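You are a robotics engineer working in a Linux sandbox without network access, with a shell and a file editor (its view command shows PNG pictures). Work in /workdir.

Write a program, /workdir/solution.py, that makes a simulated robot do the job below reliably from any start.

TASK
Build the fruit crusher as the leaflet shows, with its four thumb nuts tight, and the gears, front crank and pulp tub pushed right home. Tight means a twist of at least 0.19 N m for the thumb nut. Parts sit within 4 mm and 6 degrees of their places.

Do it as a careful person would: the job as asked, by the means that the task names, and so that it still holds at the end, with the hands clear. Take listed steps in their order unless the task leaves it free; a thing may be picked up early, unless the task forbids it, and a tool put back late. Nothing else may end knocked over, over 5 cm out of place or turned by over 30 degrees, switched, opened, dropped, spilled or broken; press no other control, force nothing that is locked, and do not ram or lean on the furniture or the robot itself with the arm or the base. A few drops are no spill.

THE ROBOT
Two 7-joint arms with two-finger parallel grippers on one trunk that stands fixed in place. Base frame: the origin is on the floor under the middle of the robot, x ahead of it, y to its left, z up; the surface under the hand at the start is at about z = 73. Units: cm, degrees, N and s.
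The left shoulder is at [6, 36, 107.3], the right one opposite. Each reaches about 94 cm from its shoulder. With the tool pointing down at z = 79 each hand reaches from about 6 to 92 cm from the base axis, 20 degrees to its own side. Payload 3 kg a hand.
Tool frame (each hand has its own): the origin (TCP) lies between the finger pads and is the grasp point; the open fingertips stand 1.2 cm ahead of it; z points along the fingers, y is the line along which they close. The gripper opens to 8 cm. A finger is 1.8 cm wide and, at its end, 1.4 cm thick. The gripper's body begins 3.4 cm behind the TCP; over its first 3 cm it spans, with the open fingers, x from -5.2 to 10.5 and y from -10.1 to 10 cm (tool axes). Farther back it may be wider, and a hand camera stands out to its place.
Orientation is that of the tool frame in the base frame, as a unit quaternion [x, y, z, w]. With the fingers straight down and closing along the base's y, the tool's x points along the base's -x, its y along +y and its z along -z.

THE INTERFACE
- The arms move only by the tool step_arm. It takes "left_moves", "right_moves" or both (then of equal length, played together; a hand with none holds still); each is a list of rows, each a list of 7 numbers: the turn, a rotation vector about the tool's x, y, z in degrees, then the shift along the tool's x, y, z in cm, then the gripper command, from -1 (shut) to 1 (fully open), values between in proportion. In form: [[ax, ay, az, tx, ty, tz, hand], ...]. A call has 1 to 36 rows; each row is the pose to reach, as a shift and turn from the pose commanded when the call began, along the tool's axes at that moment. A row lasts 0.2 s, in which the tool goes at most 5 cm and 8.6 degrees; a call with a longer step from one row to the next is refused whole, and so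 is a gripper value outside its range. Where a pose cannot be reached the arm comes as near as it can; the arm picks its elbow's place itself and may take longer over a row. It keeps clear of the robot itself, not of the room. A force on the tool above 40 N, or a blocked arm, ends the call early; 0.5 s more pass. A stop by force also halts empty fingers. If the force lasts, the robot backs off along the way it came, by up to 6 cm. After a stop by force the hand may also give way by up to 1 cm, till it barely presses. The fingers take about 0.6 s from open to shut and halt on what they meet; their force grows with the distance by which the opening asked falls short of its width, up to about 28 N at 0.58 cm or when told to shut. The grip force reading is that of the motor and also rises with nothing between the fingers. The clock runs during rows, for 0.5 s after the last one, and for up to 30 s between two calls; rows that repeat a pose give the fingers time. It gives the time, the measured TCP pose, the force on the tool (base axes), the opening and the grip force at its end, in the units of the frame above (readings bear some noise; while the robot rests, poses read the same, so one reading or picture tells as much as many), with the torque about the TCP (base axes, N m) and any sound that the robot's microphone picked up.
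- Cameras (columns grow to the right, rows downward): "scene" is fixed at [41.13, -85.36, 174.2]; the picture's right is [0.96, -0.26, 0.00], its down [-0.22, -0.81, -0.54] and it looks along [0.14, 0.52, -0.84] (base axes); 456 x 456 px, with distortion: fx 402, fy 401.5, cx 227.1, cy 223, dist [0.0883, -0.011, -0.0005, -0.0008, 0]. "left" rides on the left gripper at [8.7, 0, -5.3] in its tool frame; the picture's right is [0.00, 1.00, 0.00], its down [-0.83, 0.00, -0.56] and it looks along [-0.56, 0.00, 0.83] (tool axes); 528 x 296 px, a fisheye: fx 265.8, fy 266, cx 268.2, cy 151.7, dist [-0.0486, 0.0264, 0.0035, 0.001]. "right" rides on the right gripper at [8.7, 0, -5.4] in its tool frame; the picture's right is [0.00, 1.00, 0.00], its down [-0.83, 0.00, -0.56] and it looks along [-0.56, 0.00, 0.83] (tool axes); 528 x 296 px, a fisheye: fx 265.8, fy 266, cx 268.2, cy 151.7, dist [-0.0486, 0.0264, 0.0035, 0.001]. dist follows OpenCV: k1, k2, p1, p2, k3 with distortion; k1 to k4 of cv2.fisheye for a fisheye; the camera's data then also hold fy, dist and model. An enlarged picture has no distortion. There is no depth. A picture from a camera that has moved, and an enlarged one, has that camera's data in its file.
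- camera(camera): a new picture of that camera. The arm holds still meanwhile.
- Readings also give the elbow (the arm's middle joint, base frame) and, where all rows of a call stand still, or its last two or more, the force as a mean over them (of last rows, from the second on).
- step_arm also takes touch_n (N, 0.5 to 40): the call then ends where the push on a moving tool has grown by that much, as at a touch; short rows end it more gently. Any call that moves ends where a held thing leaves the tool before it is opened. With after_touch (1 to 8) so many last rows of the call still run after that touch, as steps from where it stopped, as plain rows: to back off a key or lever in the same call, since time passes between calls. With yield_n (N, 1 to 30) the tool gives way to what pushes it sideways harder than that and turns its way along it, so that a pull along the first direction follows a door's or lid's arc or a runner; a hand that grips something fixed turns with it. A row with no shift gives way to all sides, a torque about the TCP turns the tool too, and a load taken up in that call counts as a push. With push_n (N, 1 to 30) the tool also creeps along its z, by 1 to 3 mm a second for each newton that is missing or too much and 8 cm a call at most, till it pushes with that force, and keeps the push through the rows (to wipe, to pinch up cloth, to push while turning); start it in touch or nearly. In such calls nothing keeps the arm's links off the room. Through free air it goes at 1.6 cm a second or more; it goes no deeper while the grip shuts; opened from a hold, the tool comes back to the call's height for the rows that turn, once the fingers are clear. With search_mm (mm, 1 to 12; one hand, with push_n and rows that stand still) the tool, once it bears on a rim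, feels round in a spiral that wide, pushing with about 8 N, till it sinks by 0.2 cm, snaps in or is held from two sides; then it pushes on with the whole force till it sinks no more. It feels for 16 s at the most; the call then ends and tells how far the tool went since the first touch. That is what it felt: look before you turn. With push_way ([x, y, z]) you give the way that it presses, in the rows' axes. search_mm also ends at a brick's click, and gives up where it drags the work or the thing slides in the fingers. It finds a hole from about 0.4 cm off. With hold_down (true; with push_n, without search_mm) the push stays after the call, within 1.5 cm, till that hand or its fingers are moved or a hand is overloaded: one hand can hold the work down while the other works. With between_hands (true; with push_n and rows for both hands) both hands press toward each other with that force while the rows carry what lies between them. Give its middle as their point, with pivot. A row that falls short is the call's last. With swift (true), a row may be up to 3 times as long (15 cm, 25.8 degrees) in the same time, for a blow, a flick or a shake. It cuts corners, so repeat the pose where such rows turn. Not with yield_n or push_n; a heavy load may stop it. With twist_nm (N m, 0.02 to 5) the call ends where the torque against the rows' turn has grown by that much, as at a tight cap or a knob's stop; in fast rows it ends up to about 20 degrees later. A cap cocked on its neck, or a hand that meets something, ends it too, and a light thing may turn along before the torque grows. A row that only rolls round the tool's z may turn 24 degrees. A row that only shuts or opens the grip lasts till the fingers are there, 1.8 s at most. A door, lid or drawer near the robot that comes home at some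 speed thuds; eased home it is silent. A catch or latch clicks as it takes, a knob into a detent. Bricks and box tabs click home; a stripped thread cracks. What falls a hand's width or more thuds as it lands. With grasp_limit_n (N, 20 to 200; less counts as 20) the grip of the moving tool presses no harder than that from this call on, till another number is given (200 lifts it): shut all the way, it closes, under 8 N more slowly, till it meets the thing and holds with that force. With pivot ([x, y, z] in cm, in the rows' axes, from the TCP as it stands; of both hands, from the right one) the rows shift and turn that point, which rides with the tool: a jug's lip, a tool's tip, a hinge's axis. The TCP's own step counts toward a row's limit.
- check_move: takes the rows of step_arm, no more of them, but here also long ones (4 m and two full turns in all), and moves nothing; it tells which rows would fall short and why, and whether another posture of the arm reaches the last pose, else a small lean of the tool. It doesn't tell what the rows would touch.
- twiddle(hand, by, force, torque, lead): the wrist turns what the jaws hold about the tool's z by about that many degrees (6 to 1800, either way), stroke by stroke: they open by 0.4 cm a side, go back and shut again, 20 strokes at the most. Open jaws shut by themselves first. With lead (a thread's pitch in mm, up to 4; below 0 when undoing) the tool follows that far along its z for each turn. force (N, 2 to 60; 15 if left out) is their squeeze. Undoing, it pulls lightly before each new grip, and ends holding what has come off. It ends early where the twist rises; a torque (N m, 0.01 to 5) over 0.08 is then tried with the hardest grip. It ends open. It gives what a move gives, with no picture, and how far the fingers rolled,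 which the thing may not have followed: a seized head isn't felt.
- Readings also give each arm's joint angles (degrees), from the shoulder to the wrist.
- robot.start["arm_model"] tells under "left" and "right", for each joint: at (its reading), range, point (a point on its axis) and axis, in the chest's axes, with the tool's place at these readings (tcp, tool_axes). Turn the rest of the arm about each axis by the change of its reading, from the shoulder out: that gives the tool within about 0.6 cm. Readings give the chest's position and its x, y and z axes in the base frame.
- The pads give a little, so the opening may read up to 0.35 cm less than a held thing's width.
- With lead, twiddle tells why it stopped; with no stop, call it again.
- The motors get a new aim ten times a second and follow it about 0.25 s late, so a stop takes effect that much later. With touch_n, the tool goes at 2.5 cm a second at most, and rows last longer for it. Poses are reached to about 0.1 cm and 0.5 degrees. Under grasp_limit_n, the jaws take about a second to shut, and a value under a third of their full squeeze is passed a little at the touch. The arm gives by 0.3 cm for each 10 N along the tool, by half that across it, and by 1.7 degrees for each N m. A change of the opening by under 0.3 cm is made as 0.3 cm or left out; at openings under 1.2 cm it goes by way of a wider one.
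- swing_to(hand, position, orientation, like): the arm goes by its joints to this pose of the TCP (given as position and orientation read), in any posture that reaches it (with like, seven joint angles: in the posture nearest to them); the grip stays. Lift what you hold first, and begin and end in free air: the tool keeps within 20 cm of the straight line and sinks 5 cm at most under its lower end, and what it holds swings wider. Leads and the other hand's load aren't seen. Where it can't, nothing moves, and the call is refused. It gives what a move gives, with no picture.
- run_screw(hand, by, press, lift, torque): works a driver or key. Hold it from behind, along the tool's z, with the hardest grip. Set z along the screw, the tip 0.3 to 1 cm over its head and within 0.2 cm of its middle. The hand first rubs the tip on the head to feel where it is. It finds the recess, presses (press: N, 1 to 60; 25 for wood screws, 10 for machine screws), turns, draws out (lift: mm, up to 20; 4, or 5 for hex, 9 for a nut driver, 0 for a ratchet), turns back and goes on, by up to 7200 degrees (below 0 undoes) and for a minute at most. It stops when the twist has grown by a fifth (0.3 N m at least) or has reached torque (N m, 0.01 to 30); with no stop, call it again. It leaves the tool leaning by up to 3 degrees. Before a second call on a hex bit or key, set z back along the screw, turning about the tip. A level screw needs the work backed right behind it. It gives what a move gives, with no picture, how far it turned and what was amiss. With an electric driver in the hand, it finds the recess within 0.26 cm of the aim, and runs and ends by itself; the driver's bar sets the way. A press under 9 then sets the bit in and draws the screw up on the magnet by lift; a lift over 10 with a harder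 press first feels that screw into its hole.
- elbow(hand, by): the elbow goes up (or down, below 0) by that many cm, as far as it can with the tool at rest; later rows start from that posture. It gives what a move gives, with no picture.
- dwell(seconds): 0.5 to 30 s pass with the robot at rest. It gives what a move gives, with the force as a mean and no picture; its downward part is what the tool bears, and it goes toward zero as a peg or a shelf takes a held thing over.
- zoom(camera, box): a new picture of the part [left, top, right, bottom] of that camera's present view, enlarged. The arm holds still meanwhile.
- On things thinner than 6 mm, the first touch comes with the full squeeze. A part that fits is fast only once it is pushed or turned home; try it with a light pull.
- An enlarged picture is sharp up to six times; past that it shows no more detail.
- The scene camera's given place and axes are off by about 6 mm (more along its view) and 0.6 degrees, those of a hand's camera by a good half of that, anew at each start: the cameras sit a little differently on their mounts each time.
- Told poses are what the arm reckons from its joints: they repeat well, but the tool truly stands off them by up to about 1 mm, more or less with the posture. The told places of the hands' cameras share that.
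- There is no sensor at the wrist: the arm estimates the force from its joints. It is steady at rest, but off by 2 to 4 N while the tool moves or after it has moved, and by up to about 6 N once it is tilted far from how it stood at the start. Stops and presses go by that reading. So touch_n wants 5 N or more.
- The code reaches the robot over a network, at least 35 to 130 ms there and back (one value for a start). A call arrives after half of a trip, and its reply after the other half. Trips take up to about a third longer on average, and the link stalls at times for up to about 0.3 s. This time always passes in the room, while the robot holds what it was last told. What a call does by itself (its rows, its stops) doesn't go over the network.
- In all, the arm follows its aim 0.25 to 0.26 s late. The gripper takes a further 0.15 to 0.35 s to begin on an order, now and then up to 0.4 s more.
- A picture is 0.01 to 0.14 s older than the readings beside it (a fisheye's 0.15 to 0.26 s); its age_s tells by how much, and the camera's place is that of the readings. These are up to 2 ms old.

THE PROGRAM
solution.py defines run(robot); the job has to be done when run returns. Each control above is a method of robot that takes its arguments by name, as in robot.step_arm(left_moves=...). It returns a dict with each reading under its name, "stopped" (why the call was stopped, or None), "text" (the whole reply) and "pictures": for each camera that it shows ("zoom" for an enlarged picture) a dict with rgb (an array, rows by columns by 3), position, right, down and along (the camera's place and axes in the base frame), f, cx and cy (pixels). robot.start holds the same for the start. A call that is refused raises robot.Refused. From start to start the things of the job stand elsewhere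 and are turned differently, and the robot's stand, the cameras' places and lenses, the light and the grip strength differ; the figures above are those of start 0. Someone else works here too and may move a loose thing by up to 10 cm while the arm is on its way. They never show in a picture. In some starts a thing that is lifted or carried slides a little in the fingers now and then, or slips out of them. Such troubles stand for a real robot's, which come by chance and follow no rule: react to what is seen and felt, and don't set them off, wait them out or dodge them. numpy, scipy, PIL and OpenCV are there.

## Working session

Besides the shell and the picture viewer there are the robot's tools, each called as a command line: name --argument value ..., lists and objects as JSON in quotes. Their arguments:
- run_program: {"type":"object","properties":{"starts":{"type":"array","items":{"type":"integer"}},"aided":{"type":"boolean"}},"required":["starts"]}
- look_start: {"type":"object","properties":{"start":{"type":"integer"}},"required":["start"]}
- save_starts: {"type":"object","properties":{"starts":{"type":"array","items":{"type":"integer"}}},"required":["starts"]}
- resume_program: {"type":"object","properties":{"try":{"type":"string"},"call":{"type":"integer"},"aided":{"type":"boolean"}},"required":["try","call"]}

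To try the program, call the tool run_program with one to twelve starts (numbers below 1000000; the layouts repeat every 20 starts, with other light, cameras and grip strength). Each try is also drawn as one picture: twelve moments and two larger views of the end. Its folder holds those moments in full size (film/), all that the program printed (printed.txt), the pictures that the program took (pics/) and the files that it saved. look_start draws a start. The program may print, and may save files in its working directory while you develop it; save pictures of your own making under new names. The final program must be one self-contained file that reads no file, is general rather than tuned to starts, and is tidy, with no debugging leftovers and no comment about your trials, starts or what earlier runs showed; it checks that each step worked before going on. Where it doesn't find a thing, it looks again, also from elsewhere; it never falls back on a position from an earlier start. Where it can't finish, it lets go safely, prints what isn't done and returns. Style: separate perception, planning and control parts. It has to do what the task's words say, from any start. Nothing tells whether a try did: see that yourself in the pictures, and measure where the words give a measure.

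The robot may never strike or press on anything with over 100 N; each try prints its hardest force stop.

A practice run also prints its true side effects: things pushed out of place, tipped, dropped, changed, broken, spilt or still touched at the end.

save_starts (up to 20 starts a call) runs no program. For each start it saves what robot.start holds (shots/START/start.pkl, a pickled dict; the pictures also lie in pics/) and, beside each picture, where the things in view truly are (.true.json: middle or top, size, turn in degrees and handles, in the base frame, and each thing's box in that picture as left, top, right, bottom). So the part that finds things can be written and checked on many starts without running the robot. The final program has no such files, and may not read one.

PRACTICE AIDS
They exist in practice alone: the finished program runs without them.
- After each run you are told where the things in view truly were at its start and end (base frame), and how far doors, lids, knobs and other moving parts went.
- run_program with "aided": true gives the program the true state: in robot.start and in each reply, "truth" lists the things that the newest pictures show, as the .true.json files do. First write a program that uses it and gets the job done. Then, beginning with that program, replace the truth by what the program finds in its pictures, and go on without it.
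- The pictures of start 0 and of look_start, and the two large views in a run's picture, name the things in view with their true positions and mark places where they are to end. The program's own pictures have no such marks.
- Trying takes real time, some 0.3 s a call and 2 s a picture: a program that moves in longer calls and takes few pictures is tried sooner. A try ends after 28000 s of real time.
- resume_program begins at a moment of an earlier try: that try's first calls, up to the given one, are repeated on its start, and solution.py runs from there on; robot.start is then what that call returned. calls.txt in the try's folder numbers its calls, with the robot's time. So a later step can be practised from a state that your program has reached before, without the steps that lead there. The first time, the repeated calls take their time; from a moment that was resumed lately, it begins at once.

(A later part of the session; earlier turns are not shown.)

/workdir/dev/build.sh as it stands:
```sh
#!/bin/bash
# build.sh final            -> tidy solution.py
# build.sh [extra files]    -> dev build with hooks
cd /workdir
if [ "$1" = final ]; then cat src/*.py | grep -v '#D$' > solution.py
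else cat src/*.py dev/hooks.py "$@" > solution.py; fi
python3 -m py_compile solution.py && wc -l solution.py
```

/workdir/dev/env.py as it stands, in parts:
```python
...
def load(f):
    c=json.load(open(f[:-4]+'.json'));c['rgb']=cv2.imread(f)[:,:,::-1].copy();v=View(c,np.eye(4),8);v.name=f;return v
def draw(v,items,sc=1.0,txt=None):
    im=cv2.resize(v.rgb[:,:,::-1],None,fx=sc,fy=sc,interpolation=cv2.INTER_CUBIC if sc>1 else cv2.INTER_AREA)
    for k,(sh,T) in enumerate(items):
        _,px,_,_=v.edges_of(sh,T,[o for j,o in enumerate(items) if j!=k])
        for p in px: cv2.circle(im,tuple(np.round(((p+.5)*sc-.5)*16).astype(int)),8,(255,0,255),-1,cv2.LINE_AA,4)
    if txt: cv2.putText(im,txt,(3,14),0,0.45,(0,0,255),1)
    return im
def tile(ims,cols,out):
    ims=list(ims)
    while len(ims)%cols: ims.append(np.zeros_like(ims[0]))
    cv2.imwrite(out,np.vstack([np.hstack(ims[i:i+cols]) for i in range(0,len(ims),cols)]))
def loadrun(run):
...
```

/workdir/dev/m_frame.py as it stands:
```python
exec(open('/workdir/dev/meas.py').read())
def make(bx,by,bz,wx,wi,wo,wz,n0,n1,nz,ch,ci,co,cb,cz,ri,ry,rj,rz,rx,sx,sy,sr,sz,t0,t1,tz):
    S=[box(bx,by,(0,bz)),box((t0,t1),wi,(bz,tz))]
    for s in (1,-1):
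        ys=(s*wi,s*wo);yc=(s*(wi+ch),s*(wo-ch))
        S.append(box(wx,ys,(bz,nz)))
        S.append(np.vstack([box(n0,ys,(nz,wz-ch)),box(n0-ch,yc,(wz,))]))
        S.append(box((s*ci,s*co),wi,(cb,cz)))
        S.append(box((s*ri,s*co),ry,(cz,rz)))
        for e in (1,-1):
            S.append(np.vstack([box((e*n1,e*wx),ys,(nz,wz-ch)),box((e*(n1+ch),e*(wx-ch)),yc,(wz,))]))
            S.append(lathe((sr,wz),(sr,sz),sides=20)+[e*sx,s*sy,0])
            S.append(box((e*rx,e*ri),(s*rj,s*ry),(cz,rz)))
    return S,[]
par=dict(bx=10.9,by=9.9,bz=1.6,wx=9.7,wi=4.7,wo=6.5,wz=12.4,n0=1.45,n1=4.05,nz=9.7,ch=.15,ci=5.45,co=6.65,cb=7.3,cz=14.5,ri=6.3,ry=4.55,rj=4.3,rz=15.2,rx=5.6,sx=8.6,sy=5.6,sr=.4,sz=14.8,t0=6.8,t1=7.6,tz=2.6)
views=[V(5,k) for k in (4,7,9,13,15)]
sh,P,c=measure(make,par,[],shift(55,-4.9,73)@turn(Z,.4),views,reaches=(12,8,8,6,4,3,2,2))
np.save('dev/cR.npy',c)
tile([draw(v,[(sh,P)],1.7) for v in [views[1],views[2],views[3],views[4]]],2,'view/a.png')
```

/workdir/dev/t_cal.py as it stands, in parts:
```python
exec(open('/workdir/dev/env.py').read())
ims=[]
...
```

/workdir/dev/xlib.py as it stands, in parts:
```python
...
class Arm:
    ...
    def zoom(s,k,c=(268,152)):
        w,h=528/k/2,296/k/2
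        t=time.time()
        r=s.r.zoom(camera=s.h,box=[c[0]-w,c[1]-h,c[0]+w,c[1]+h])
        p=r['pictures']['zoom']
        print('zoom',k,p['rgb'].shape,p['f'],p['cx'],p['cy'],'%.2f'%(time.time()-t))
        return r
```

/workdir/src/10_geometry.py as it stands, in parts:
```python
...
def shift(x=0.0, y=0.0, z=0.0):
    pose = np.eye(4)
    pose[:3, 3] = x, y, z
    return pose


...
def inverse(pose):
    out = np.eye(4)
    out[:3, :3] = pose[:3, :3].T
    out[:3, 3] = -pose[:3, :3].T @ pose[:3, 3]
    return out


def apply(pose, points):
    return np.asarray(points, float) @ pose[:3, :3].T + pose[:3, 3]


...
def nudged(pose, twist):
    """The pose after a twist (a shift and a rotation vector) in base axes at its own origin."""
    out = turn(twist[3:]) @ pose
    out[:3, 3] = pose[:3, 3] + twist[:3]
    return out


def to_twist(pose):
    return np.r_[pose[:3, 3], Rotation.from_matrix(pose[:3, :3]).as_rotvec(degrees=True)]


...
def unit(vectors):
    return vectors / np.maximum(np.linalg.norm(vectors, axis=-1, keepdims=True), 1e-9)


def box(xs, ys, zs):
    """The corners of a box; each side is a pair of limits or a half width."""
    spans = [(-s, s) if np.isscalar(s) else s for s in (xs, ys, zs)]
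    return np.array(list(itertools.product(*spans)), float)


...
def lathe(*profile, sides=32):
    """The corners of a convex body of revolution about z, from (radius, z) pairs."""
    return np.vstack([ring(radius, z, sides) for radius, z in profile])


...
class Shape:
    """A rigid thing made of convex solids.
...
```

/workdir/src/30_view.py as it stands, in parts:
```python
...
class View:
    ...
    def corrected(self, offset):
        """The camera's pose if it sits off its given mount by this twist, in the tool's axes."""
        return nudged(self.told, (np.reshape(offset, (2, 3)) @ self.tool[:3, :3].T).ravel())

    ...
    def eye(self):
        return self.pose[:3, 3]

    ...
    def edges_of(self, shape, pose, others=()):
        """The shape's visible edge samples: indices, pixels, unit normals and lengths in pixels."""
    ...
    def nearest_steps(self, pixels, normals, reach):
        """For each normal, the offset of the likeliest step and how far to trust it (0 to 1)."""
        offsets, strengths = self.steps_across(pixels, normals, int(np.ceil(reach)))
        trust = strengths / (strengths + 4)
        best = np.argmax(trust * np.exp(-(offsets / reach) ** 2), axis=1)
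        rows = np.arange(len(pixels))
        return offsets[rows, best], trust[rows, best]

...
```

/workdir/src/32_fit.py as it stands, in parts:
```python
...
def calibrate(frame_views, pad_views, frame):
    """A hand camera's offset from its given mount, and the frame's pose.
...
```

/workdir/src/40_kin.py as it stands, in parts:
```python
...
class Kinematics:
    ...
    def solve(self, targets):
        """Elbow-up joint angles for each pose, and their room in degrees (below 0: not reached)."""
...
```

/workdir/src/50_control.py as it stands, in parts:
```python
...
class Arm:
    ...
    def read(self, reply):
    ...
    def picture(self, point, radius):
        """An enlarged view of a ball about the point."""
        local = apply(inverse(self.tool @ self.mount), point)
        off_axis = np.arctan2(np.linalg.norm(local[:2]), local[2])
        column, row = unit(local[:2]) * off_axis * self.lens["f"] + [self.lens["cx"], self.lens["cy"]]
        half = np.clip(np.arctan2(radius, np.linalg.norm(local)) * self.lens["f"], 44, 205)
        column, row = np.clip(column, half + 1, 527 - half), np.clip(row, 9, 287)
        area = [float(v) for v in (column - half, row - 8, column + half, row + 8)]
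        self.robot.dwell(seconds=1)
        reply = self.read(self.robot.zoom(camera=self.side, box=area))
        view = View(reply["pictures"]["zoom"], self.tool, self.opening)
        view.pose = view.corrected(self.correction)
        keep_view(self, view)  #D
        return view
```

run_program --starts '[22,27,32]' --aided true

```text
start 22: the program crashed; ended at 6 s after 4 calls; force stops 0; side effects: none; picture: runs/011_start22/film.png
truly, at the start (base frame, cm): bearing block middle [36.8, 22.4, 74.3], turned 168.0 degrees; bearing block middle [33.6, 31.0, 74.3], turned 153.0 degrees; bearing block middle [32.6, 14.0, 74.3], turned 113.0 degrees; bearing block middle [46.3, 2.4, 74.3], turned 129.0 degrees; fluted roller middle [44.3, -34.1, 76.6], turned -10.0 degrees; gear middle [42.1, -51.2, 77.1], turned -10.0 degrees; keeper bar middle [24.5, -9.2, 73.5], turned -175.0 degrees; fluted roller middle [52.6, -35.6, 76.6], turned 170.0 degrees; gear middle [41.2, -56.5, 77.1], turned -10.0 degrees; keeper bar middle [29.7, -10.2, 73.5], turned -7.0 degrees; crank middle [31.6, -39.3, 74.1], turned 15.0 degrees; hopper middle [49.3, 38.4, 76.9], turned -178.0 degrees; pulp tub middle [54.6, 11.4, 75.5], turned -91.0 degrees; thumb nut middle [25.2, 29.0, 74.6], turned 177.0 degrees; thumb nut middle [26.1, 22.3, 74.6], turned 86.0 degrees; thumb nut middle [35.9, 5.8, 74.6], turned -10.0 degrees
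truly, at the end (base frame, cm): bearing block middle [36.8, 22.4, 74.3], turned 168.0 degrees; bearing block middle [33.6, 31.0, 74.3], turned 153.0 degrees; bearing block middle [32.6, 14.0, 74.3], turned 113.0 degrees; bearing block middle [46.3, 2.4, 74.3], turned 129.0 degrees; fluted roller middle [44.3, -34.1, 76.6], turned -10.0 degrees; gear middle [42.1, -51.2, 77.1], turned -10.0 degrees; keeper bar middle [24.5, -9.2, 73.5], turned -175.0 degrees; fluted roller middle [52.6, -35.6, 76.6], turned 170.0 degrees; gear middle [41.2, -56.5, 77.1], turned -10.0 degrees; keeper bar middle [29.7, -10.2, 73.5], turned -7.0 degrees; crank middle [31.6, -39.3, 74.1], turned 15.0 degrees; hopper middle [49.3, 38.4, 76.9], turned -178.0 degrees; pulp tub middle [54.6, 11.4, 75.5], turned -91.0 degrees; thumb nut middle [25.2, 29.0, 74.6], turned 177.0 degrees; thumb nut middle [26.1, 22.3, 74.6], turned 86.0 degrees; thumb nut middle [35.9, 5.8, 74.6], turned -10.0 degrees
Traceback (most recent call last):
  File "solution.py", line 977, in run
    v = look(R, obst, [58, -15, 73], 50, 50, [(0, 20)])
  File "solution.py", line 970, in look
    return arm.picture(target, radius)
           ~~~~~~~~~~~^^^^^^^^^^^^^^^^
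  File "solution.py", line 915, in picture
    reply = self.read(self.robot.zoom(camera=self.side, box=area))
  File "solution.py", line 862, in read
    self.tool = shift(*reply[f"{self.side}_position"])
                       ~~~~~^^^^^^^^^^^^^^^^^^^^^^^^^
KeyError: 'right_position'

start 27: the program crashed; ended at 7 s after 4 calls; force stops 0; side effects: none; picture: runs/011_start27/film.png
truly, at the start (base frame, cm): bearing block middle [46.4, 28.6, 74.3], turned 60.0 degrees; bearing block middle [35.9, 35.9, 74.3], turned 144.0 degrees; bearing block middle [34.2, -3.1, 74.3], turned -7.0 degrees; bearing block middle [67.7, 7.8, 74.3], turned 34.0 degrees; fluted roller middle [49.5, -44.2, 76.6], turned 5.0 degrees; gear middle [37.6, -44.7, 77.1], turned 8.0 degrees; keeper bar middle [27.7, -11.4, 73.5], turned 16.0 degrees; fluted roller middle [57.8, -43.6, 76.6], turned -175.0 degrees; gear middle [38.3, -50.1, 77.1], turned 8.0 degrees; keeper bar middle [54.3, -26.4, 73.5], turned -101.0 degrees; crank middle [35.6, -30.7, 74.1], turned -3.0 degrees; hopper middle [67.3, 29.6, 76.9], turned 157.0 degrees; pulp tub middle [47.3, 10.1, 75.5], turned -112.0 degrees; thumb nut middle [42.3, 37.5, 74.6], turned -79.0 degrees; thumb nut middle [36.2, 22.9, 74.6], turned -84.0 degrees; thumb nut middle [31.4, 21.9, 74.6], turned 78.0 degrees
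truly, at the end (base frame, cm): bearing block middle [46.4, 28.6, 74.3], turned 60.0 degrees; bearing block middle [35.9, 35.9, 74.3], turned 144.0 degrees; bearing block middle [34.2, -3.1, 74.3], turned -7.0 degrees; bearing block middle [67.7, 7.8, 74.3], turned 34.0 degrees; fluted roller middle [49.5, -44.2, 76.6], turned 5.0 degrees; gear middle [37.6, -44.7, 77.1], turned 8.0 degrees; keeper bar middle [27.7, -11.4, 73.5], turned 16.0 degrees; fluted roller middle [57.8, -43.6, 76.6], turned -175.0 degrees; gear middle [38.3, -50.1, 77.1], turned 8.0 degrees; keeper bar middle [54.3, -26.4, 73.5], turned -101.0 degrees; crank middle [35.6, -30.7, 74.1], turned -3.0 degrees; hopper middle [67.3, 29.6, 76.9], turned 157.0 degrees; pulp tub middle [47.3, 10.1, 75.5], turned -112.0 degrees; thumb nut middle [42.3, 37.5, 74.6], turned -79.0 degrees; thumb nut middle [36.2, 22.9, 74.6], turned -84.0 degrees; thumb nut middle [31.4, 21.9, 74.6], turned 78.0 degrees
Traceback (most recent call last):
  File "solution.py", line 977, in run
    v = look(R, obst, [58, -15, 73], 50, 50, [(0, 20)])
  File "solution.py", line 970, in look
    return arm.picture(target, radius)
           ~~~~~~~~~~~^^^^^^^^^^^^^^^^
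  File "solution.py", line 915, in picture
    reply = self.read(self.robot.zoom(camera=self.side, box=area))
  File "solution.py", line 862, in read
    self.tool = shift(*reply[f"{self.side}_position"])
                       ~~~~~^^^^^^^^^^^^^^^^^^^^^^^^^
KeyError: 'right_position'

start 32: the program crashed; ended at 6 s after 4 calls; force stops 0; side effects: none; picture: runs/011_start32/film.png
truly, at the start (base frame, cm): bearing block middle [33.9, 26.7, 74.3], turned 3.0 degrees; bearing block middle [40.6, 38.3, 74.3], turned 12.0 degrees; bearing block middle [63.7, 2.9, 74.3], turned 171.0 degrees; bearing block middle [62.2, -9.2, 74.3], turned 88.0 degrees; fluted roller middle [42.8, -37.8, 76.6], turned 5.0 degrees; gear middle [30.0, -42.5, 77.1], turned 19.0 degrees; keeper bar middle [47.1, -21.1, 73.5], turned -93.0 degrees; fluted roller middle [51.2, -37.0, 76.6], turned -175.0 degrees; gear middle [31.8, -47.6, 77.1], turned 19.0 degrees; keeper bar middle [26.6, -3.5, 73.5], turned 7.0 degrees; crank middle [30.0, -24.8, 74.1], turned -15.0 degrees; hopper middle [54.7, 36.3, 76.9], turned -122.0 degrees; pulp tub middle [41.7, 14.4, 75.5], turned -66.0 degrees; thumb nut middle [34.7, 38.5, 74.6], turned -106.0 degrees; thumb nut middle [27.1, 27.8, 74.6], turned -147.0 degrees; thumb nut middle [26.5, 19.6, 74.6], turned -69.0 degrees
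truly, at the end (base frame, cm): bearing block middle [33.9, 26.7, 74.3], turned 3.0 degrees; bearing block middle [40.6, 38.3, 74.3], turned 12.0 degrees; bearing block middle [63.7, 2.9, 74.3], turned 171.0 degrees; bearing block middle [62.2, -9.2, 74.3], turned 88.0 degrees; fluted roller middle [42.8, -37.8, 76.6], turned 5.0 degrees; gear middle [30.0, -42.5, 77.1], turned 19.0 degrees; keeper bar middle [47.1, -21.1, 73.5], turned -93.0 degrees; fluted roller middle [51.2, -37.0, 76.6], turned -175.0 degrees; gear middle [31.8, -47.6, 77.1], turned 19.0 degrees; keeper bar middle [26.6, -3.5, 73.5], turned 7.0 degrees; crank middle [30.0, -24.8, 74.1], turned -15.0 degrees; hopper middle [54.7, 36.3, 76.9], turned -122.0 degrees; pulp tub middle [41.7, 14.4, 75.5], turned -66.0 degrees; thumb nut middle [34.7, 38.5, 74.6], turned -106.0 degrees; thumb nut middle [27.1, 27.8, 74.6], turned -147.0 degrees; thumb nut middle [26.5, 19.6, 74.6], turned -69.0 degrees
Traceback (most recent call last):
  File "solution.py", line 977, in run
    v = look(R, obst, [58, -15, 73], 50, 50, [(0, 20)])
  File "solution.py", line 970, in look
    return arm.picture(target, radius)
           ~~~~~~~~~~~^^^^^^^^^^^^^^^^
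  File "solution.py", line 915, in picture
    reply = self.read(self.robot.zoom(camera=self.side, box=area))
  File "solution.py", line 862, in read
    self.tool = shift(*reply[f"{self.side}_position"])
                       ~~~~~^^^^^^^^^^^^^^^^^^^^^^^^^
KeyError: 'right_position'
```

```bash
cd /workdir && python3 - <<'EOF'
s=open('src/50_control.py').read()
s=s.replace("self.robot.dwell(seconds=1)\n        reply = self.read(self.robot.zoom(camera=self.side, box=area))","self.read(self.robot.dwell(seconds=1))\n        reply = self.robot.zoom(camera=self.side, box=area)")
open('src/50_control.py','w').write(s)
EOF
dev/build.sh dev/x_cal.py
```

```text
998 solution.py
```

run_program --starts '[22,27]' --aided true

```text
start 22: the program ran to its end; ended at 123 s after 88 calls; force stops 0; side effects: none; picture: runs/012_start22/film.png
truly, at the start (base frame, cm): bearing block middle [36.8, 22.4, 74.3], turned 168.0 degrees; bearing block middle [33.6, 31.0, 74.3], turned 153.0 degrees; bearing block middle [32.6, 14.0, 74.3], turned 113.0 degrees; bearing block middle [46.3, 2.4, 74.3], turned 129.0 degrees; fluted roller middle [44.3, -34.1, 76.6], turned -10.0 degrees; gear middle [42.1, -51.2, 77.1], turned -10.0 degrees; keeper bar middle [24.5, -9.2, 73.5], turned -175.0 degrees; fluted roller middle [52.6, -35.6, 76.6], turned 170.0 degrees; gear middle [41.2, -56.5, 77.1], turned -10.0 degrees; keeper bar middle [29.7, -10.2, 73.5], turned -7.0 degrees; crank middle [31.6, -39.3, 74.1], turned 15.0 degrees; hopper middle [49.3, 38.4, 76.9], turned -178.0 degrees; pulp tub middle [54.6, 11.4, 75.5], turned -91.0 degrees; thumb nut middle [25.2, 29.0, 74.6], turned 177.0 degrees; thumb nut middle [26.1, 22.3, 74.6], turned 86.0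 degrees; thumb nut middle [35.9, 5.8, 74.6], turned -10.0 degrees
truly, at the end (base frame, cm): bearing block middle [36.8, 22.4, 74.3], turned 168.0 degrees; bearing block middle [33.6, 31.0, 74.3], turned 153.0 degrees; bearing block middle [32.6, 14.0, 74.3], turned 113.0 degrees; bearing block middle [46.3, 2.4, 74.3], turned 129.0 degrees; fluted roller middle [44.3, -34.1, 76.6], turned -10.0 degrees; gear middle [42.1, -51.2, 77.1], turned -10.0 degrees; keeper bar middle [24.5, -9.2, 73.5], turned -175.0 degrees; fluted roller middle [52.6, -35.6, 76.6], turned 170.0 degrees; gear middle [41.2, -56.5, 77.1], turned -10.0 degrees; keeper bar middle [29.7, -10.2, 73.5], turned -7.0 degrees; crank middle [31.6, -39.3, 74.1], turned 15.0 degrees; hopper middle [49.3, 38.4, 76.9], turned -178.0 degrees; pulp tub middle [54.6, 11.4, 75.5], turned -91.0 degrees; thumb nut middle [25.2, 29.0, 74.6], turned 177.0 degrees; thumb nut middle [26.1, 22.3, 74.6], turned 86.0 degrees; thumb nut middle [35.9, 5.8, 74.6], turned -10.0 degrees
frame [ 45.06 -10.35  73.06] 0.0 0.68

start 27: the program ran to its end; ended at 127 s after 88 calls; force stops 0; side effects: none; picture: runs/012_start27/film.png
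truly, at the start (base frame, cm): bearing block middle [46.4, 28.6, 74.3], turned 60.0 degrees; bearing block middle [35.9, 35.9, 74.3], turned 144.0 degrees; bearing block middle [34.2, -3.1, 74.3], turned -7.0 degrees; bearing block middle [67.7, 7.8, 74.3], turned 34.0 degrees; fluted roller middle [49.5, -44.2, 76.6], turned 5.0 degrees; gear middle [37.6, -44.7, 77.1], turned 8.0 degrees; keeper bar middle [27.7, -11.4, 73.5], turned 16.0 degrees; fluted roller middle [57.8, -43.6, 76.6], turned -175.0 degrees; gear middle [38.3, -50.1, 77.1], turned 8.0 degrees; keeper bar middle [54.3, -26.4, 73.5], turned -101.0 degrees; crank middle [35.6, -30.7, 74.1], turned -3.0 degrees; hopper middle [67.3, 29.6, 76.9], turned 157.0 degrees; pulp tub middle [47.3, 10.1, 75.5], turned -112.0 degrees; thumb nut middle [42.3, 37.5, 74.6], turned -79.0 degrees; thumb nut middle [36.2, 22.9, 74.6], turned -84.0 degrees; thumb nut middle [31.4, 21.9, 74.6], turned 78.0 degrees
truly, at the end (base frame, cm): bearing block middle [46.4, 28.6, 74.3], turned 60.0 degrees; bearing block middle [35.9, 35.9, 74.3], turned 144.0 degrees; bearing block middle [34.2, -3.1, 74.3], turned -7.0 degrees; bearing block middle [67.7, 7.8, 74.3], turned 34.0 degrees; fluted roller middle [49.5, -44.2, 76.6], turned 5.0 degrees; gear middle [37.6, -44.7, 77.1], turned 8.0 degrees; keeper bar middle [27.7, -11.4, 73.5], turned 16.0 degrees; fluted roller middle [57.8, -43.6, 76.6], turned -175.0 degrees; gear middle [38.3, -50.1, 77.1], turned 8.0 degrees; keeper bar middle [54.3, -26.4, 73.5], turned -101.0 degrees; crank middle [35.6, -30.7, 74.1], turned -3.0 degrees; hopper middle [67.3, 29.6, 76.9], turned 157.0 degrees; pulp tub middle [47.3, 10.1, 75.5], turned -112.0 degrees; thumb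 nut middle [42.3, 37.5, 74.6], turned -79.0 degrees; thumb nut middle [36.2, 22.9, 74.6], turned -84.0 degrees; thumb nut middle [31.4, 21.9, 74.6], turned 78.0 degrees
frame [ 49.41 -10.02  72.66] 0.1 0.7
```

```bash
cd /workdir && grep -B2 -A1 -E "settle|check_move" runs/012_start22/log.txt | cut -c1-420 | head -30
cat > dev/meas.py <<'EOF'
exec(open('/workdir/dev/env.py').read())
from scipy.optimize import least_squares
def allv(g): return np.vstack(list(g[0])+[m[0] for m in g[1]])
def bind(sh,g):
    I=np.zeros((len(sh.points),2),int);Fr=np.zeros(len(sh.points));done=np.zeros(len(sh.points),bool);o=0
    for s in list(g[0])+[m[0] for m in g[1]]:
        d=s[None]-sh.points[:,None];t=unit(sh.tangents)[:,None];al=(d*t).sum(2);off=np.linalg.norm(d-al[...,None]*t,axis=2)
        a=np.where((off<1e-6)&(al<0),al,-1e9);b=np.where((off<1e-6)&(al>0),al,1e9)
        ok=(a.max(1)>-1e8)&(b.min(1)<1e8)&~done
        I[ok,0]=a.argmax(1)[ok]+o;I[ok,1]=b.argmin(1)[ok]+o;Fr[ok]=(-a.max(1)/(b.min(1)-a.max(1)))[ok];done|=ok;o+=len(s)
    assert done.all()
    return I,Fr
def bundle(models,sights,sig,reaches=(6,4,3,2,2),psig=0.1):
    """models: {name:(make,par,fixed,step)}; sights: [(view,model,others,place)], place(x dict)->(camera,pose,fscale); sig: {key: array}"""
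    keys=list(sig); S=dict((k,np.atleast_1d(np.array(v,float))) for k,v in sig.items())
    for m,(mk,par,fx,st) in models.items():
        S['#'+m]=np.array([psig for k in par if k not in fx]); keys.append('#'+m)
    off=np.cumsum([0]+[len(S[k]) for k in keys]); sl={k:slice(a,b) for k,a,b in zip(keys,off,off[1:])}
    s=np.concatenate([S[k] for k in keys]); u=np.zeros(len(s))
    class D:
        def __init__(z,u): z.u=u; z.used=set()
        def __getitem__(z,k): z.used.add(k); return (z.u*s)[sl[k]]
    f0={id(v):v.focal for v,*_ in sights}
    def params(m,u):
        mk,par,fx,st=models[m]; q=dict(par)
        for k,d in zip([k for k in par if k not in fx],D(u)['#'+m]): q[k]=par[k]+d
        return q
    for it,reach in enumerate(reaches):
        M={}
        for m,(mk,par,fx,st) in models.items():
            g=mk(**params(m,u)); sh=Shape(*g,step=st); I,Fr=bind(sh,g); dP=[]
            for j in range(sl['#'+m].start,sl['#'+m].stop):
                w=u.copy(); w[j]+=1e-3; A=allv(mk(**params(m,w))); dP.append((A[I[:,0]]*(1-Fr[:,None])+A[I[:,1]]*Fr[:,None]-sh.points)/1e-3)
            M[m]=(sh,np.array(dP).reshape(-1,len(sh.points),3)*(it>0),u[sl['#'+m]].copy())
        C=[]
        for v,m,oth,pl in sights:
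            v.pose,P,fs=pl(D(u)); v.focal=f0[id(v)]*fs
            idx,px,nm,ln=v.edges_of(M[m][0],P,oth)
            if not len(idx): C.append(None); continue
            o,tr=v.nearest_steps(px,nm,reach); w=tr*np.minimum(ln,12)/15; w*=min(1,100/(w.sum()+1e-9)); ok=w>0
            C.append((idx[ok],(px+nm*o[:,None])[ok],nm[ok],w[ok]))
        for _ in range(3):
            H=np.eye(len(s)); b=-u.copy(); R=[]
            for (v,m,oth,pl),c in zip(sights,C):
                if c is None: continue
                idx,t,nm,w=c; sh,dP,u0=M[m]; dP=dP[:,idx]
                def res(u):
                    d=D(u); cam,P,fs=pl(d); pts=sh.points[idx]+np.tensordot(u[sl['#'+m]]-u0,dP,1); l=apply(inverse(cam)@P,pts)
                    return ((l[:,:2]/l[:,2:]*f0[id(v)]*fs+v.centre-t)*nm).sum(1),d.used
                r,used=res(u); cols=np.concatenate([np.arange(len(s))[sl[k]] for k in [*used,'#'+m]]); J=[]
                for j in cols:
                    z=u.copy(); z[j]+=1e-3; J.append((res(z)[0]-r)/1e-3)
                J=np.array(J); W=w/(1+(r/(0.35*reach))**2)/0.25
                H[np.ix_(cols,cols)]+=(J*W)@J.T; b[cols]-=(J*W)@r; R.append(np.median(abs(r)) if len(r) else 0)
            u=u+np.linalg.solve(H,b)
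    sd=np.sqrt(np.diag(np.linalg.inv(H)))*s
    print('med res',np.round(np.mean(R),2))
    for m,(mk,par,fx,st) in models.items():
        q=params(m,u); print(m,', '.join(f'{k}={q[k]:.3f}'+('?' if e>0.02 else '') for k,e in zip([k for k in par if k not in fx],sd[sl['#'+m]])))
    for v,m,oth,pl in sights: v.pose=pl(D(u))[0]
    return D(u),{m:Shape(*models[m][0](**params(m,u)),step=models[m][3]) for m in models}
EOF
python3 - <<'EOF'
s=open('dev/m_frame.py').read()
s=s[:s.index('par=dict')]+'''par=dict(bx=10.85,by=9.88,bz=1.6,wx=9.7,wi=4.66,wo=6.45,wz=12.5,n0=1.29,n1=3.87,nz=9.9,ch=.14,ci=5.45,co=6.65,cb=7.58,cz=14.5,ri=6.37,ry=4.58,rj=4.29,rz=15.14,rx=5.47,sx=8.5,sy=5.555,sr=.37,sz=14.9,t0=6.7,t1=7.5,tz=2.82)
def pad(y0,y1,x,z0,z1,z2):
    return [np.vstack([box(x,(y0,y1),(z0,z1)),box(x-.13,(y0,y1),(z2-.13,)),box(x-.37,(y0,y1),(z2,))])],[]
ppar=dict(y0=.02,y1=.97,x=.87,z0=-.56,z1=.85,z2=1.22)
if __name__=='__main__':
  sights=[];sig={}
  for run,xy in (('012_start22',(45,-10)),('012_start27',(50,-10))):
    V=loadrun(run); fr=shift(*xy,73)
    for side in ('right','left'):
        W=[v for v in V[2:] if v.side==side]; pads=W[-3:]; fv=W[:-3]; scr=[v.screens for v in pads]
        c,f=calibrate(fv[::2],pads,fr); print(run,side,c.round(2),to_twist(f).round(2)); K=run+side
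        sig[K]=[.3]*3+[.4]*3; sig[K+'f']=[float(sys.argv[1])]; sig[K+'b']=[.04]*3+[.03]*3
        for k,v in enumerate(fv):
            sig[K+str(k)]=[.03]*3+[.04]*3
            sights.append((v,'frame',(),lambda x,v=v,K=K,k=k,c=c,fr=fr:(v.corrected(c+x[K]+x[K+str(k)]),nudged(fr,x[K+'b']),1+x[K+'f'][0])))
        for v,sc in zip(pads,scr):
            for _,p in sc[:2]: sights.append((v,'pad',(),lambda x,v=v,K=K,c=c,p=p:(v.corrected(c+x[K]),p,1+x[K+'f'][0])))
  x,sh=bundle({'frame':(make,par,[],.25),'pad':(pad,ppar,[],.08)},sights,sig,reaches=(10,8,6,4,3,2,2))
  for k in sig:
    if not k[-1].isdigit(): print(k,x[k].round(4 if k[-1]=='f' else 2))
  print(np.std([x[k] for k in sig if k[-1].isdigit()],axis=0).round(3))
  fv=[s[0] for s in sights if s[1]=='frame']
  tile([draw(v,[(sh['frame'],nudged(shift(45,-10,73),x['012_start22rightb']))],1.5) for v in fv[1:8:2]],2,'view/a.png')
'''
open('dev/m_frame.py','w').write(s)
EOF
time python3 dev/m_frame.py 0.00001; python3 dev/m_frame.py 0.005
```

```text
[8 9s]   . step_arm r 8 [ 0.    0.    0.   18.8   9.98  7.48  1.  ]  p [ 31.83   0.51 113.07] F [ 0.1  1.  -0.9] M [-0.05  0.    0.01] w 8.0 j [ 23  -8  21 117  23  93  40] 
[9 9s]   . dwell r 0  {'seconds': 0.5} p [ 31.85   0.49 113.06] F [ 0.2  0.9 -0.9] M [-0.05  0.    0.01] w 8.0 j [ 23  -8  21 117  23  93  40] 
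[9 9s] settle [31.85, 0.49, 113.06] [0.0, 0.966, 0.004, -0.259]
[10 10s]   . dwell r 0  {'seconds': 0.5} p [ 31.85   0.49 113.06] F [ 0.1  0.9 -0.8] M [-0.05  0.    0.02] w 8.0 j [ 23  -8  21 117  23  93  40] 
[10 10s] settle [31.85, 0.49, 113.06] [0.0, 0.966, 0.004, -0.259]
[11 10s]   . dwell r 0  {'seconds': 0.5} p [ 31.85   0.49 113.06] F [ 0.   1.1 -0.7] M [-0.07 -0.02  0.01] w 8.0 j [ 23  -8  21 117  23  93  40] 
[11 10s] settle [31.85, 0.49, 113.06] [0.0, 0.966, 0.004, -0.259]
[12 11s]   . dwell r 0  {'seconds': 0.5} p [ 31.85   0.49 113.06] F [ 0.   0.9 -0.8] M [-0.05 -0.02  0.01] w 8.0 j [ 23  -8  21 117  23  93  40] 
[12 11s] settle [31.85, 0.49, 113.06] [0.0, 0.966, 0.004, -0.259]
[13 11s]   . check_move r right hand would fall short: row 1 (row 1: the arm is stretched; short by 30.3 cm and 0.0 degrees; no clear posture reaches the last pose from here)
[13 11s] ['stopped', 'text', 'right hand would fall short', 'truth', 'pictures'] right hand would fall short: row 1 (row 1: the arm is stretched; short by 30.3 cm and 0.0 degrees; no clear posture reaches the last pose from here)
012_start22 right [ 0.1   0.08 -0.16 -0.25  0.02 -0.08] [ 45.08 -10.05  73.41  -0.     0.01  -0.02]
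012_start22 left [-0.02  0.13 -0.04 -0.05 -0.06 -0.04] [44.93 -9.93 73.16 -0.   -0.    0.11]
012_start27 right [-0.05 -0.06 -0.84 -0.23 -0.03 -0.02] [49.85 -9.91 73.26 -0.    0.02  0.04]
012_start27 left [ 0.09 -0.02  0.19 -0.25 -0.23 -0.21] [ 49.99 -10.04  73.46   0.01   0.    -0.23]
med res 0.29
frame bx=10.866, by=9.944, bz=1.595?, wx=9.798, wi=4.698, wo=6.498, wz=12.513?, n0=1.302, n1=3.898, nz=9.896?, ch=0.142, ci=5.493, co=6.703, cb=7.544?, cz=14.503?, ri=6.342, ry=4.596, rj=4.318, rz=15.132?, rx=5.500, sx=8.531, sy=5.624, sr=0.369, sz=14.800?, t0=6.644, t1=7.418, tz=2.893?
pad y0=0.006, y1=0.950, x=0.878, z0=-0.544?, z1=0.965?, z2=1.200?
012_start22right [-0.06 -0.    0.01  0.01  0.15 -0.02]
012_start22rightf [0.]
012_start22rightb [ 0.06 -0.06 -0.   -0.   -0.01 -0.  ]
012_start22left [-0.04  0.02  0.02  0.04  0.04  0.07]
012_start22leftf [0.]
012_start22leftb [-0.06  0.04  0.    0.01 -0.02  0.04]
012_start27right [-0.04  0.01  0.02 -0.    0.06  0.04]
012_start27rightf [-0.]
012_start27rightb [-0.14  0.08 -0.08 -0.04 -0.01  0.02]
012_start27left [-0.06 -0.02  0.01  0.01  0.16 -0.16]
012_start27leftf [0.]
012_start27leftb [-0.01 -0.05  0.06  0.05 -0.04 -0.08]
[0.065 0.047 0.017 0.022 0.022 0.015]
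012_start22 right [ 0.1   0.08 -0.16 -0.25  0.02 -0.08] [ 45.08 -10.05  73.41  -0.     0.01  -0.02]
012_start22 left [-0.02  0.13 -0.04 -0.05 -0.06 -0.04] [44.93 -9.93 73.16 -0.   -0.    0.11]
012_start27 right [-0.05 -0.06 -0.84 -0.23 -0.03 -0.02] [49.85 -9.91 73.26 -0.    0.02  0.04]
012_start27 left [ 0.09 -0.02  0.19 -0.25 -0.23 -0.21] [ 49.99 -10.04  73.46   0.01   0.    -0.23]
med res 0.28
frame bx=10.978, by=9.949, bz=1.534?, wx=9.793, wi=4.697, wo=6.496, wz=12.511?, n0=1.300, n1=3.897, nz=9.893?, ch=0.141, ci=5.491, co=6.700, cb=7.551?, cz=14.504?, ri=6.336, ry=4.596, rj=4.317, rz=15.130?, rx=5.499, sx=8.527, sy=5.622, sr=0.369, sz=14.792?, t0=6.654, t1=7.417, tz=2.892?
pad y0=0.006, y1=0.950, x=0.878, z0=-0.537?, z1=0.971?, z2=1.206?
012_start22right [-0.05 -0.   -0.    0.02  0.15 -0.01]
012_start22rightf [0.0021]
012_start22rightb [ 0.06 -0.06 -0.03 -0.    0.01 -0.  ]
012_start22left [-0.03  0.02  0.02  0.05  0.03  0.08]
012_start22leftf [0.001]
012_start22leftb [-0.06  0.04 -0.    0.   -0.01  0.03]
012_start27right [-0.05  0.01  0.05  0.    0.04  0.04]
012_start27rightf [-0.0021]
012_start27rightb [-0.14  0.08 -0.05 -0.04  0.    0.02]
012_start27left [-0.06 -0.03  0.01  0.01  0.16 -0.16]
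012_start27leftf [0.0005]
012_start27leftb [-0.02 -0.05  0.06  0.05 -0.03 -0.08]
[0.063 0.049 0.015 0.021 0.022 0.015]
real	0m27.784s
user	0m26.375s
sys	0m1.288s
```

View /workdir/view/a.png

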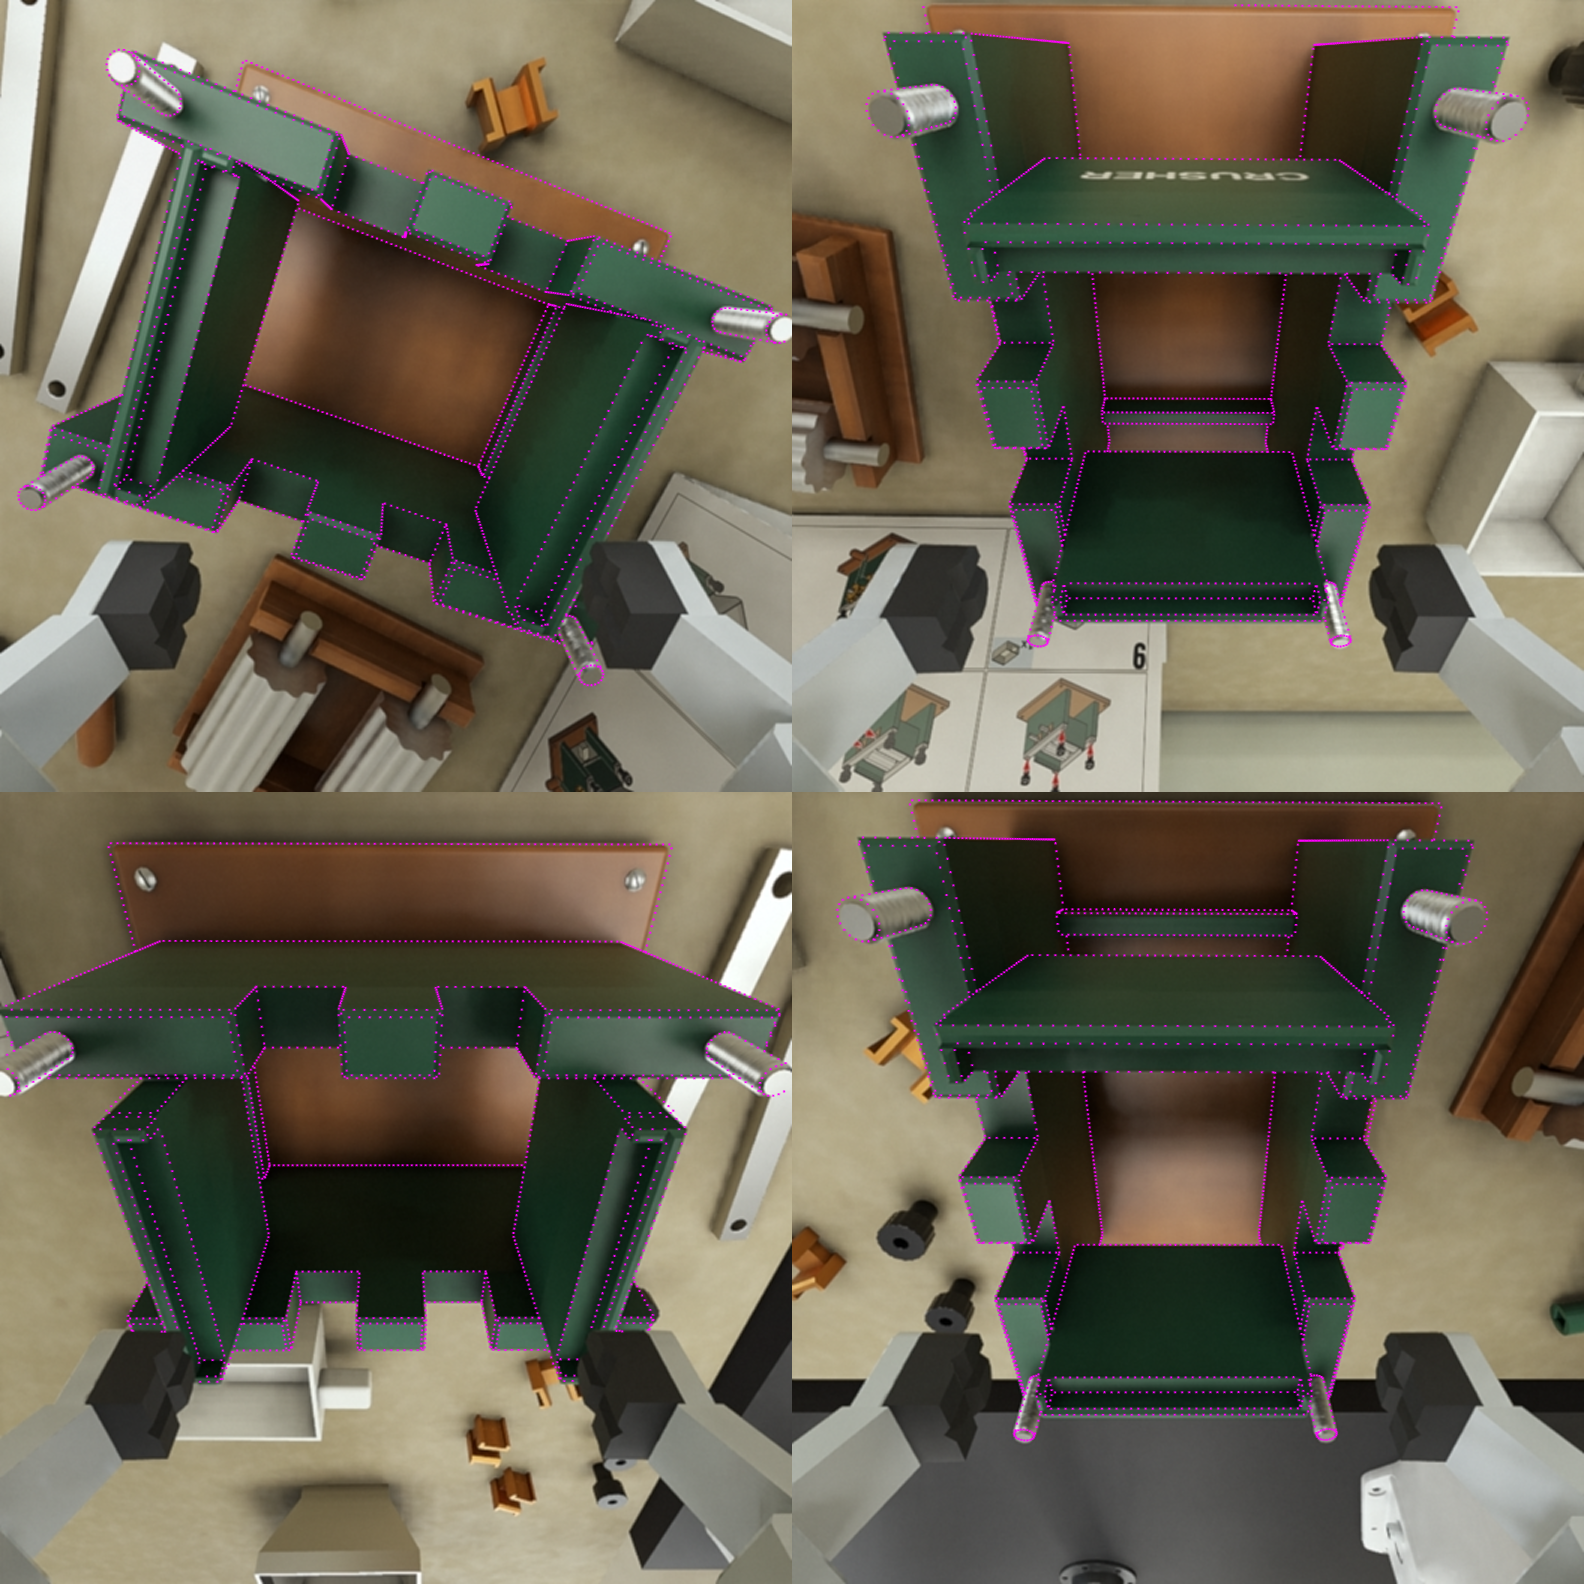

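```bash
cd /workdir && cat dev/m_parts.py; python3 -c "
import json
print(json.load(open('shots/8/pics/000_right.true.json'))['things'][:2])"
```

```text
exec(open('/workdir/dev/meas.py').read())
np.set_printoptions(suppress=True)
cR=np.load('dev/cR.npy');ims=[]
def go(name,make,par,fixed,T,ks,corr,show,**kw):
    print('==',name);views=[V(6,k,corr) for k in ks]
    sh,P,c=measure(make,par,fixed,T,views,**kw)
    ims.extend(draw(views[i],[(sh,P)]+list(kw.get('others',[])),1.0) for i in show);return sh,P,c
def block(a,b,c,d,e,h,f,ch):
    S=[box(c,e,(0,f))]
    for s in (1,-1):
        S.append(np.vstack([box((s*c,s*b),d,(0,h-ch)),box((s*(c+ch),s*b),d,(h,))]))
        for t in (1,-1): S.append(box((s*b,s*a),(t*(e+.001),t*d),(0,h)))
    return S,[]
if sys.argv[1]=='L':
    big=(40,30,20,12,8,6,4,3,2)
    _,_,cL=go('block',block,dict(a=1.65,b=1.25,c=.69,d=1.25,e=.94,h=2.6,f=.9,ch=.2),['h'],shift(45.7,22.5,73)@turn(Z,-42),(39,42,44,46),np.eye(4),[2],reaches=big,step=.06)
    np.save('dev/cL.npy',cL)
    def nut(r,h0,h,r0,rh): return [lathe((r0,0),(r0,h0)),lathe((r,h0),(r,h))],[(ring(rh,h,20),Z)]
    go('nut',nut,dict(r=1.32,h0=1.7,h=3.2,r0=.8,rh=.45),[],shift(43.9,29.4,73),(49,51),cL,[1],reaches=big[1:],step=.06,cam_sig=(.02,.02),osig=(2,2,.01,.01,.01,.01))
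    def tub(a,b,h,w,fl,hl,hw,h0,h1):
        S=[box(a,b,(0,fl)),box((-a-hl,-a),hw,(h0,h1))]
        for s in (1,-1): S+=[box(a,(s*(b-w),s*b),(fl,h)),box((s*(a-w),s*a),b-w,(fl,h))]
        return S,[]
    go('tub',tub,dict(a=6.4,b=4.3,h=5,w=.3,fl=.3,hl=3.6,hw=1.2,h0=2.2,h1=4.2),[],shift(58.8,14.7,73)@turn(Z,198)@shift(1.8),(58,61),cL,[1],reaches=big[2:],cam_sig=(.02,.02))
    def hop(a,b,h,l,w,na,nb,nh):
        S=[]
        lv=[(na,nb,0),(na,nb,nh),(a,b,l),(a,b,h)]
        for lo,hi in zip(lv,lv[1:]):
            for s in (1,-1):
                S.append(np.vstack([box((s*(x-w),s*x),y,(z,)) for x,y,z in (lo,hi)]))
                S.append(np.vstack([box(x-w,(s*(y-w),s*y),(z,)) for x,y,z in (lo,hi)]))
        return S,[]
    go('hopper',hop,dict(a=7.5,b=7,h=7.8,l=6.2,w=.3,na=6.15,nb=4.1,nh=1.2),[],shift(72.9,34.3,73)@turn(Z,110),(63,66,68),cL,[0,2],reaches=big[2:],cam_sig=(.02,.02))
    def bar(a,b,h,hx,hr): return [box(a,b,(0,h))],[(ring(hr,h,20)+[s*hx,0,0],Z) for s in (1,-1)]
    go('bar',bar,dict(a=9.7,b=.85,h=1,hx=8.5,hr=.5),['a'],shift(39.5,-5,73)@turn(Z,90),(54,56),cL,[1],reaches=big[2:],cam_sig=(.02,.02),step=.1)
    tile(ims,3,'view/a.png')
else:
    big=(20,12,8,6,4,3,2)
    AX=turn(X,-90)  # z -> +y
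    def crank(r,hl,at,aw,al,R,hr,gl,cr,cl):
        return [apply(AX,lathe((r,-hl),(r,0))),box((0,al),(-hl,-hl+at),aw),apply(AX,lathe((cr,-hl),(hr,-hl-cl),(hr,-gl+cl),(cr,-gl)))+[R,0,0]],[]
    go('crank',crank,dict(r=1.1,hl=3,at=.55,aw=.75,al=7.8,R=7,hr=1.08,gl=7.9,cr=.8,cl=.5),[],shift(50.3,-23.2,74.1)@turn(Z,20)@shift(-3.5,3.95),(28,31,33,36),cR,[3],reaches=big,cam_sig=(.02,.02),step=.1)
    def roller(r,bl,jr,j0,j1,q,e,c):
        S=[lathe((2.1,-bl),(2.1,bl),sides=12)@turn(Z,15)[:3,:3],lathe((jr,-j1),(jr,j0),sides=24),np.vstack([square(q,-j1),square(q,-e+c),square(q-c,-e)])]
        for k in range(12): S.append(apply(turn(Z,30*k),np.vstack([box((2.03,),.52,bl),box((r,),.1,bl)])))
        return [apply(AX,s) for s in S],[]
    rp=dict(r=2.45,bl=4.25,jr=.6,j0=6.9,j1=7.1,q=.42,e=10.5,c=.1)
    o=(2,2,.3,.01,5,3)
    A=go('roller',roller,rp,[],shift(52.5,-40,76.6)@turn(Z,-9)@shift(0,1.8)@turn(Y,-7.5),(9,12,14,16),cR,[],reaches=big,cam_sig=(.02,.02),step=.1,osig=o)
    B=go('roller',roller,rp,[],shift(60.8,-41.4,76.6)@turn(Z,-9)@shift(0,1.8)@turn(Y,7.5),(9,12,14,19),cR,[3],reaches=big,cam_sig=(.02,.02),step=.1,osig=o)
    def rack(a,b,h,rx,r0,r1,rz,s0,s1,sz):
        S=[box(a,b,(0,h))]
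        for s in (1,-1):
            y=(s*r0,s*r1);S+=[box(rx,y,(h,sz)),box(s0,y,(sz,rz)),box((s1,rx),y,(sz,rz)),box((-s1,-rx),y,(sz,rz))]
        return S,[]
    M=shift(*((A[1][:2,3]+B[1][:2,3])/2),73)@turn(Z,-9)
    go('rack',rack,dict(a=7.5,b=7.5,h=.8,rx=6.8,r0=4.95,r1=6.15,rz=4.1,s0=3.5,s1=4.9,sz=3),['sz'],M,(9,12,14),cR,[1,2],reaches=big[1:],cam_sig=(.02,.02),others=[A[:2],B[:2]])
    def gear(r,t,rm,rt,w0,w1,ts,q):
        S=[lathe((r,-t),(r,t),sides=36)]
        for k in range(12): S.append(apply(turn(Z,30*k),np.vstack([box((r-.1,rm),w0,ts),box((rt,),w1,ts),box((r-.1,rt),.02,t)])))
        return [apply(AX,s) for s in S],[(apply(AX,square(q,s*t)),s*Y) for s in (1,-1)]
    gp=dict(r=2.0,t=.7,rm=2.55,rt=2.95,w0=.27,w1=.11,ts=.45,q=.55)
    G=go('gear',gear,gp,[],shift(39.5,-49,77.1)@turn(Z,-1)@turn(Y,-15),(21,23,26),cR,[],reaches=big,cam_sig=(.02,.02),step=.1,osig=(2,2,.3,1,5,3))
    G2=(G[0],G[1]@shift(0,5.4))
    def grack(a,b,h,py,ox,oy,w,pz):
        S=[box(a,b,(0,h))]
        for c in (py,-py):
            for s in (1,-1): S+=[box(ox,(c+s*(oy-w),c+s*oy),(h,pz)),box((s*(ox-w),s*ox),(c-oy+w,c+oy-w),(h,pz))]
        return S,[]
    go('grack',grack,dict(a=5,b=4,h=.8,py=2.7,ox=3.5,oy=1.4,w=.4,pz=2.8)|dict(a=4,b=5),[],shift(39.55,-46.3,73)@turn(Z,-1),(21,23,26),cR,[0,2],reaches=(12,12,25,20,12,8,4,3,2),cam_sig=(.02,.02),others=[G[:2],G2],step=.1)
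    tile(ims,3,'view/b.png')
[{'name': 'bearing block', 'centre': [49.1, 37.2, 74.3], 'size': [2.5, 3.3, 2.6], 'yaw': 121.0, 'tilt': 0, 'foot_top_z': [73.0, 75.6], 'box': [467, 106, 485, 131]}, {'name': 'bearing block', 'centre': [45.7, 22.5, 74.3], 'size': [2.5, 3.3, 2.6], 'yaw': -132.0, 'tilt': 0, 'foot_top_z': [73.0, 75.6], 'box': [410, 80, 439, 111]}]
```

```bash
cd /workdir && python3 - <<'EOF'
s=open('dev/m_frame.py').read()
s=s.replace("t0,t1,tz):","t0,t1,tz,sc,bc,cy):").replace("S=[box(bx,by,(0,bz)),","S=[np.vstack([box(bx,by,(bc,bz-bc)),box(bx-bc,by-bc,(0,bz))]),")
s=s.replace("box((s*ci,s*co),wi,(cb,cz))","box((s*ci,s*co),cy,(cb,cz))").replace("e*(wx-ch))","e*wx)").replace("lathe((sr,wz),(sr,sz),sides=20)","lathe((sr,wz),(sr,sz-sc),(sr-sc,sz),sides=20)")
a=s.index('par=dict'); b=s.index('def pad')
s=s[:a]+"par=dict(bx=11,by=10,bz=1.6,wx=9.8,wi=4.7,wo=6.5,wz=12.5,n0=1.3,n1=3.9,nz=9.9,ch=.15,ci=5.5,co=6.7,cb=7.55,cz=14.5,ri=6.33,ry=4.6,rj=4.3,rz=15.13,rx=5.501,sx=8.5,sy=5.6,sr=.38,sz=14.9,t0=6.65,t1=7.45,tz=2.85,sc=.1,bc=.12,cy=4.601)\n"+s[b:]
s=s.replace("ppar=dict(y0=.02,y1=.97,x=.87,z0=-.56,z1=.85,z2=1.22)","ppar=dict(y0=.0,y1=.95,x=.88,z0=-.55,z1=.95,z2=1.2)").replace("reaches=(10,8,6,4,3,2,2)","reaches=(10,6,4,3,2,2)").replace("[],.25)","[],.15)")
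open('dev/m_frame.py','w').write(s)
EOF
python3 dev/m_frame.py 0.002 | grep -E "^(med|frame|pad)"; python3 -c "
import cv2
a=cv2.imread('view/a.png'); cv2.imwrite('view/a.png',cv2.resize(a[0:330,800:1584],None,fx=2,fy=2,interpolation=cv2.INTER_CUBIC))"
```

```text
med res 0.26
frame bx=10.985, by=9.961, bz=1.467?, wx=9.785, wi=4.700, wo=6.497, wz=12.485?, n0=1.300, n1=3.899, nz=9.868?, ch=0.141, ci=5.490, co=6.699, cb=7.533?, cz=14.482?, ri=6.245, ry=4.601, rj=4.308, rz=15.138?, rx=5.500, sx=8.510, sy=5.608, sr=0.381, sz=14.873?, t0=6.659, t1=7.412, tz=2.872?, sc=0.086, bc=0.004, cy=4.607
pad y0=0.006, y1=0.950, x=0.878, z0=-0.511?, z1=0.997?, z2=1.232?
```

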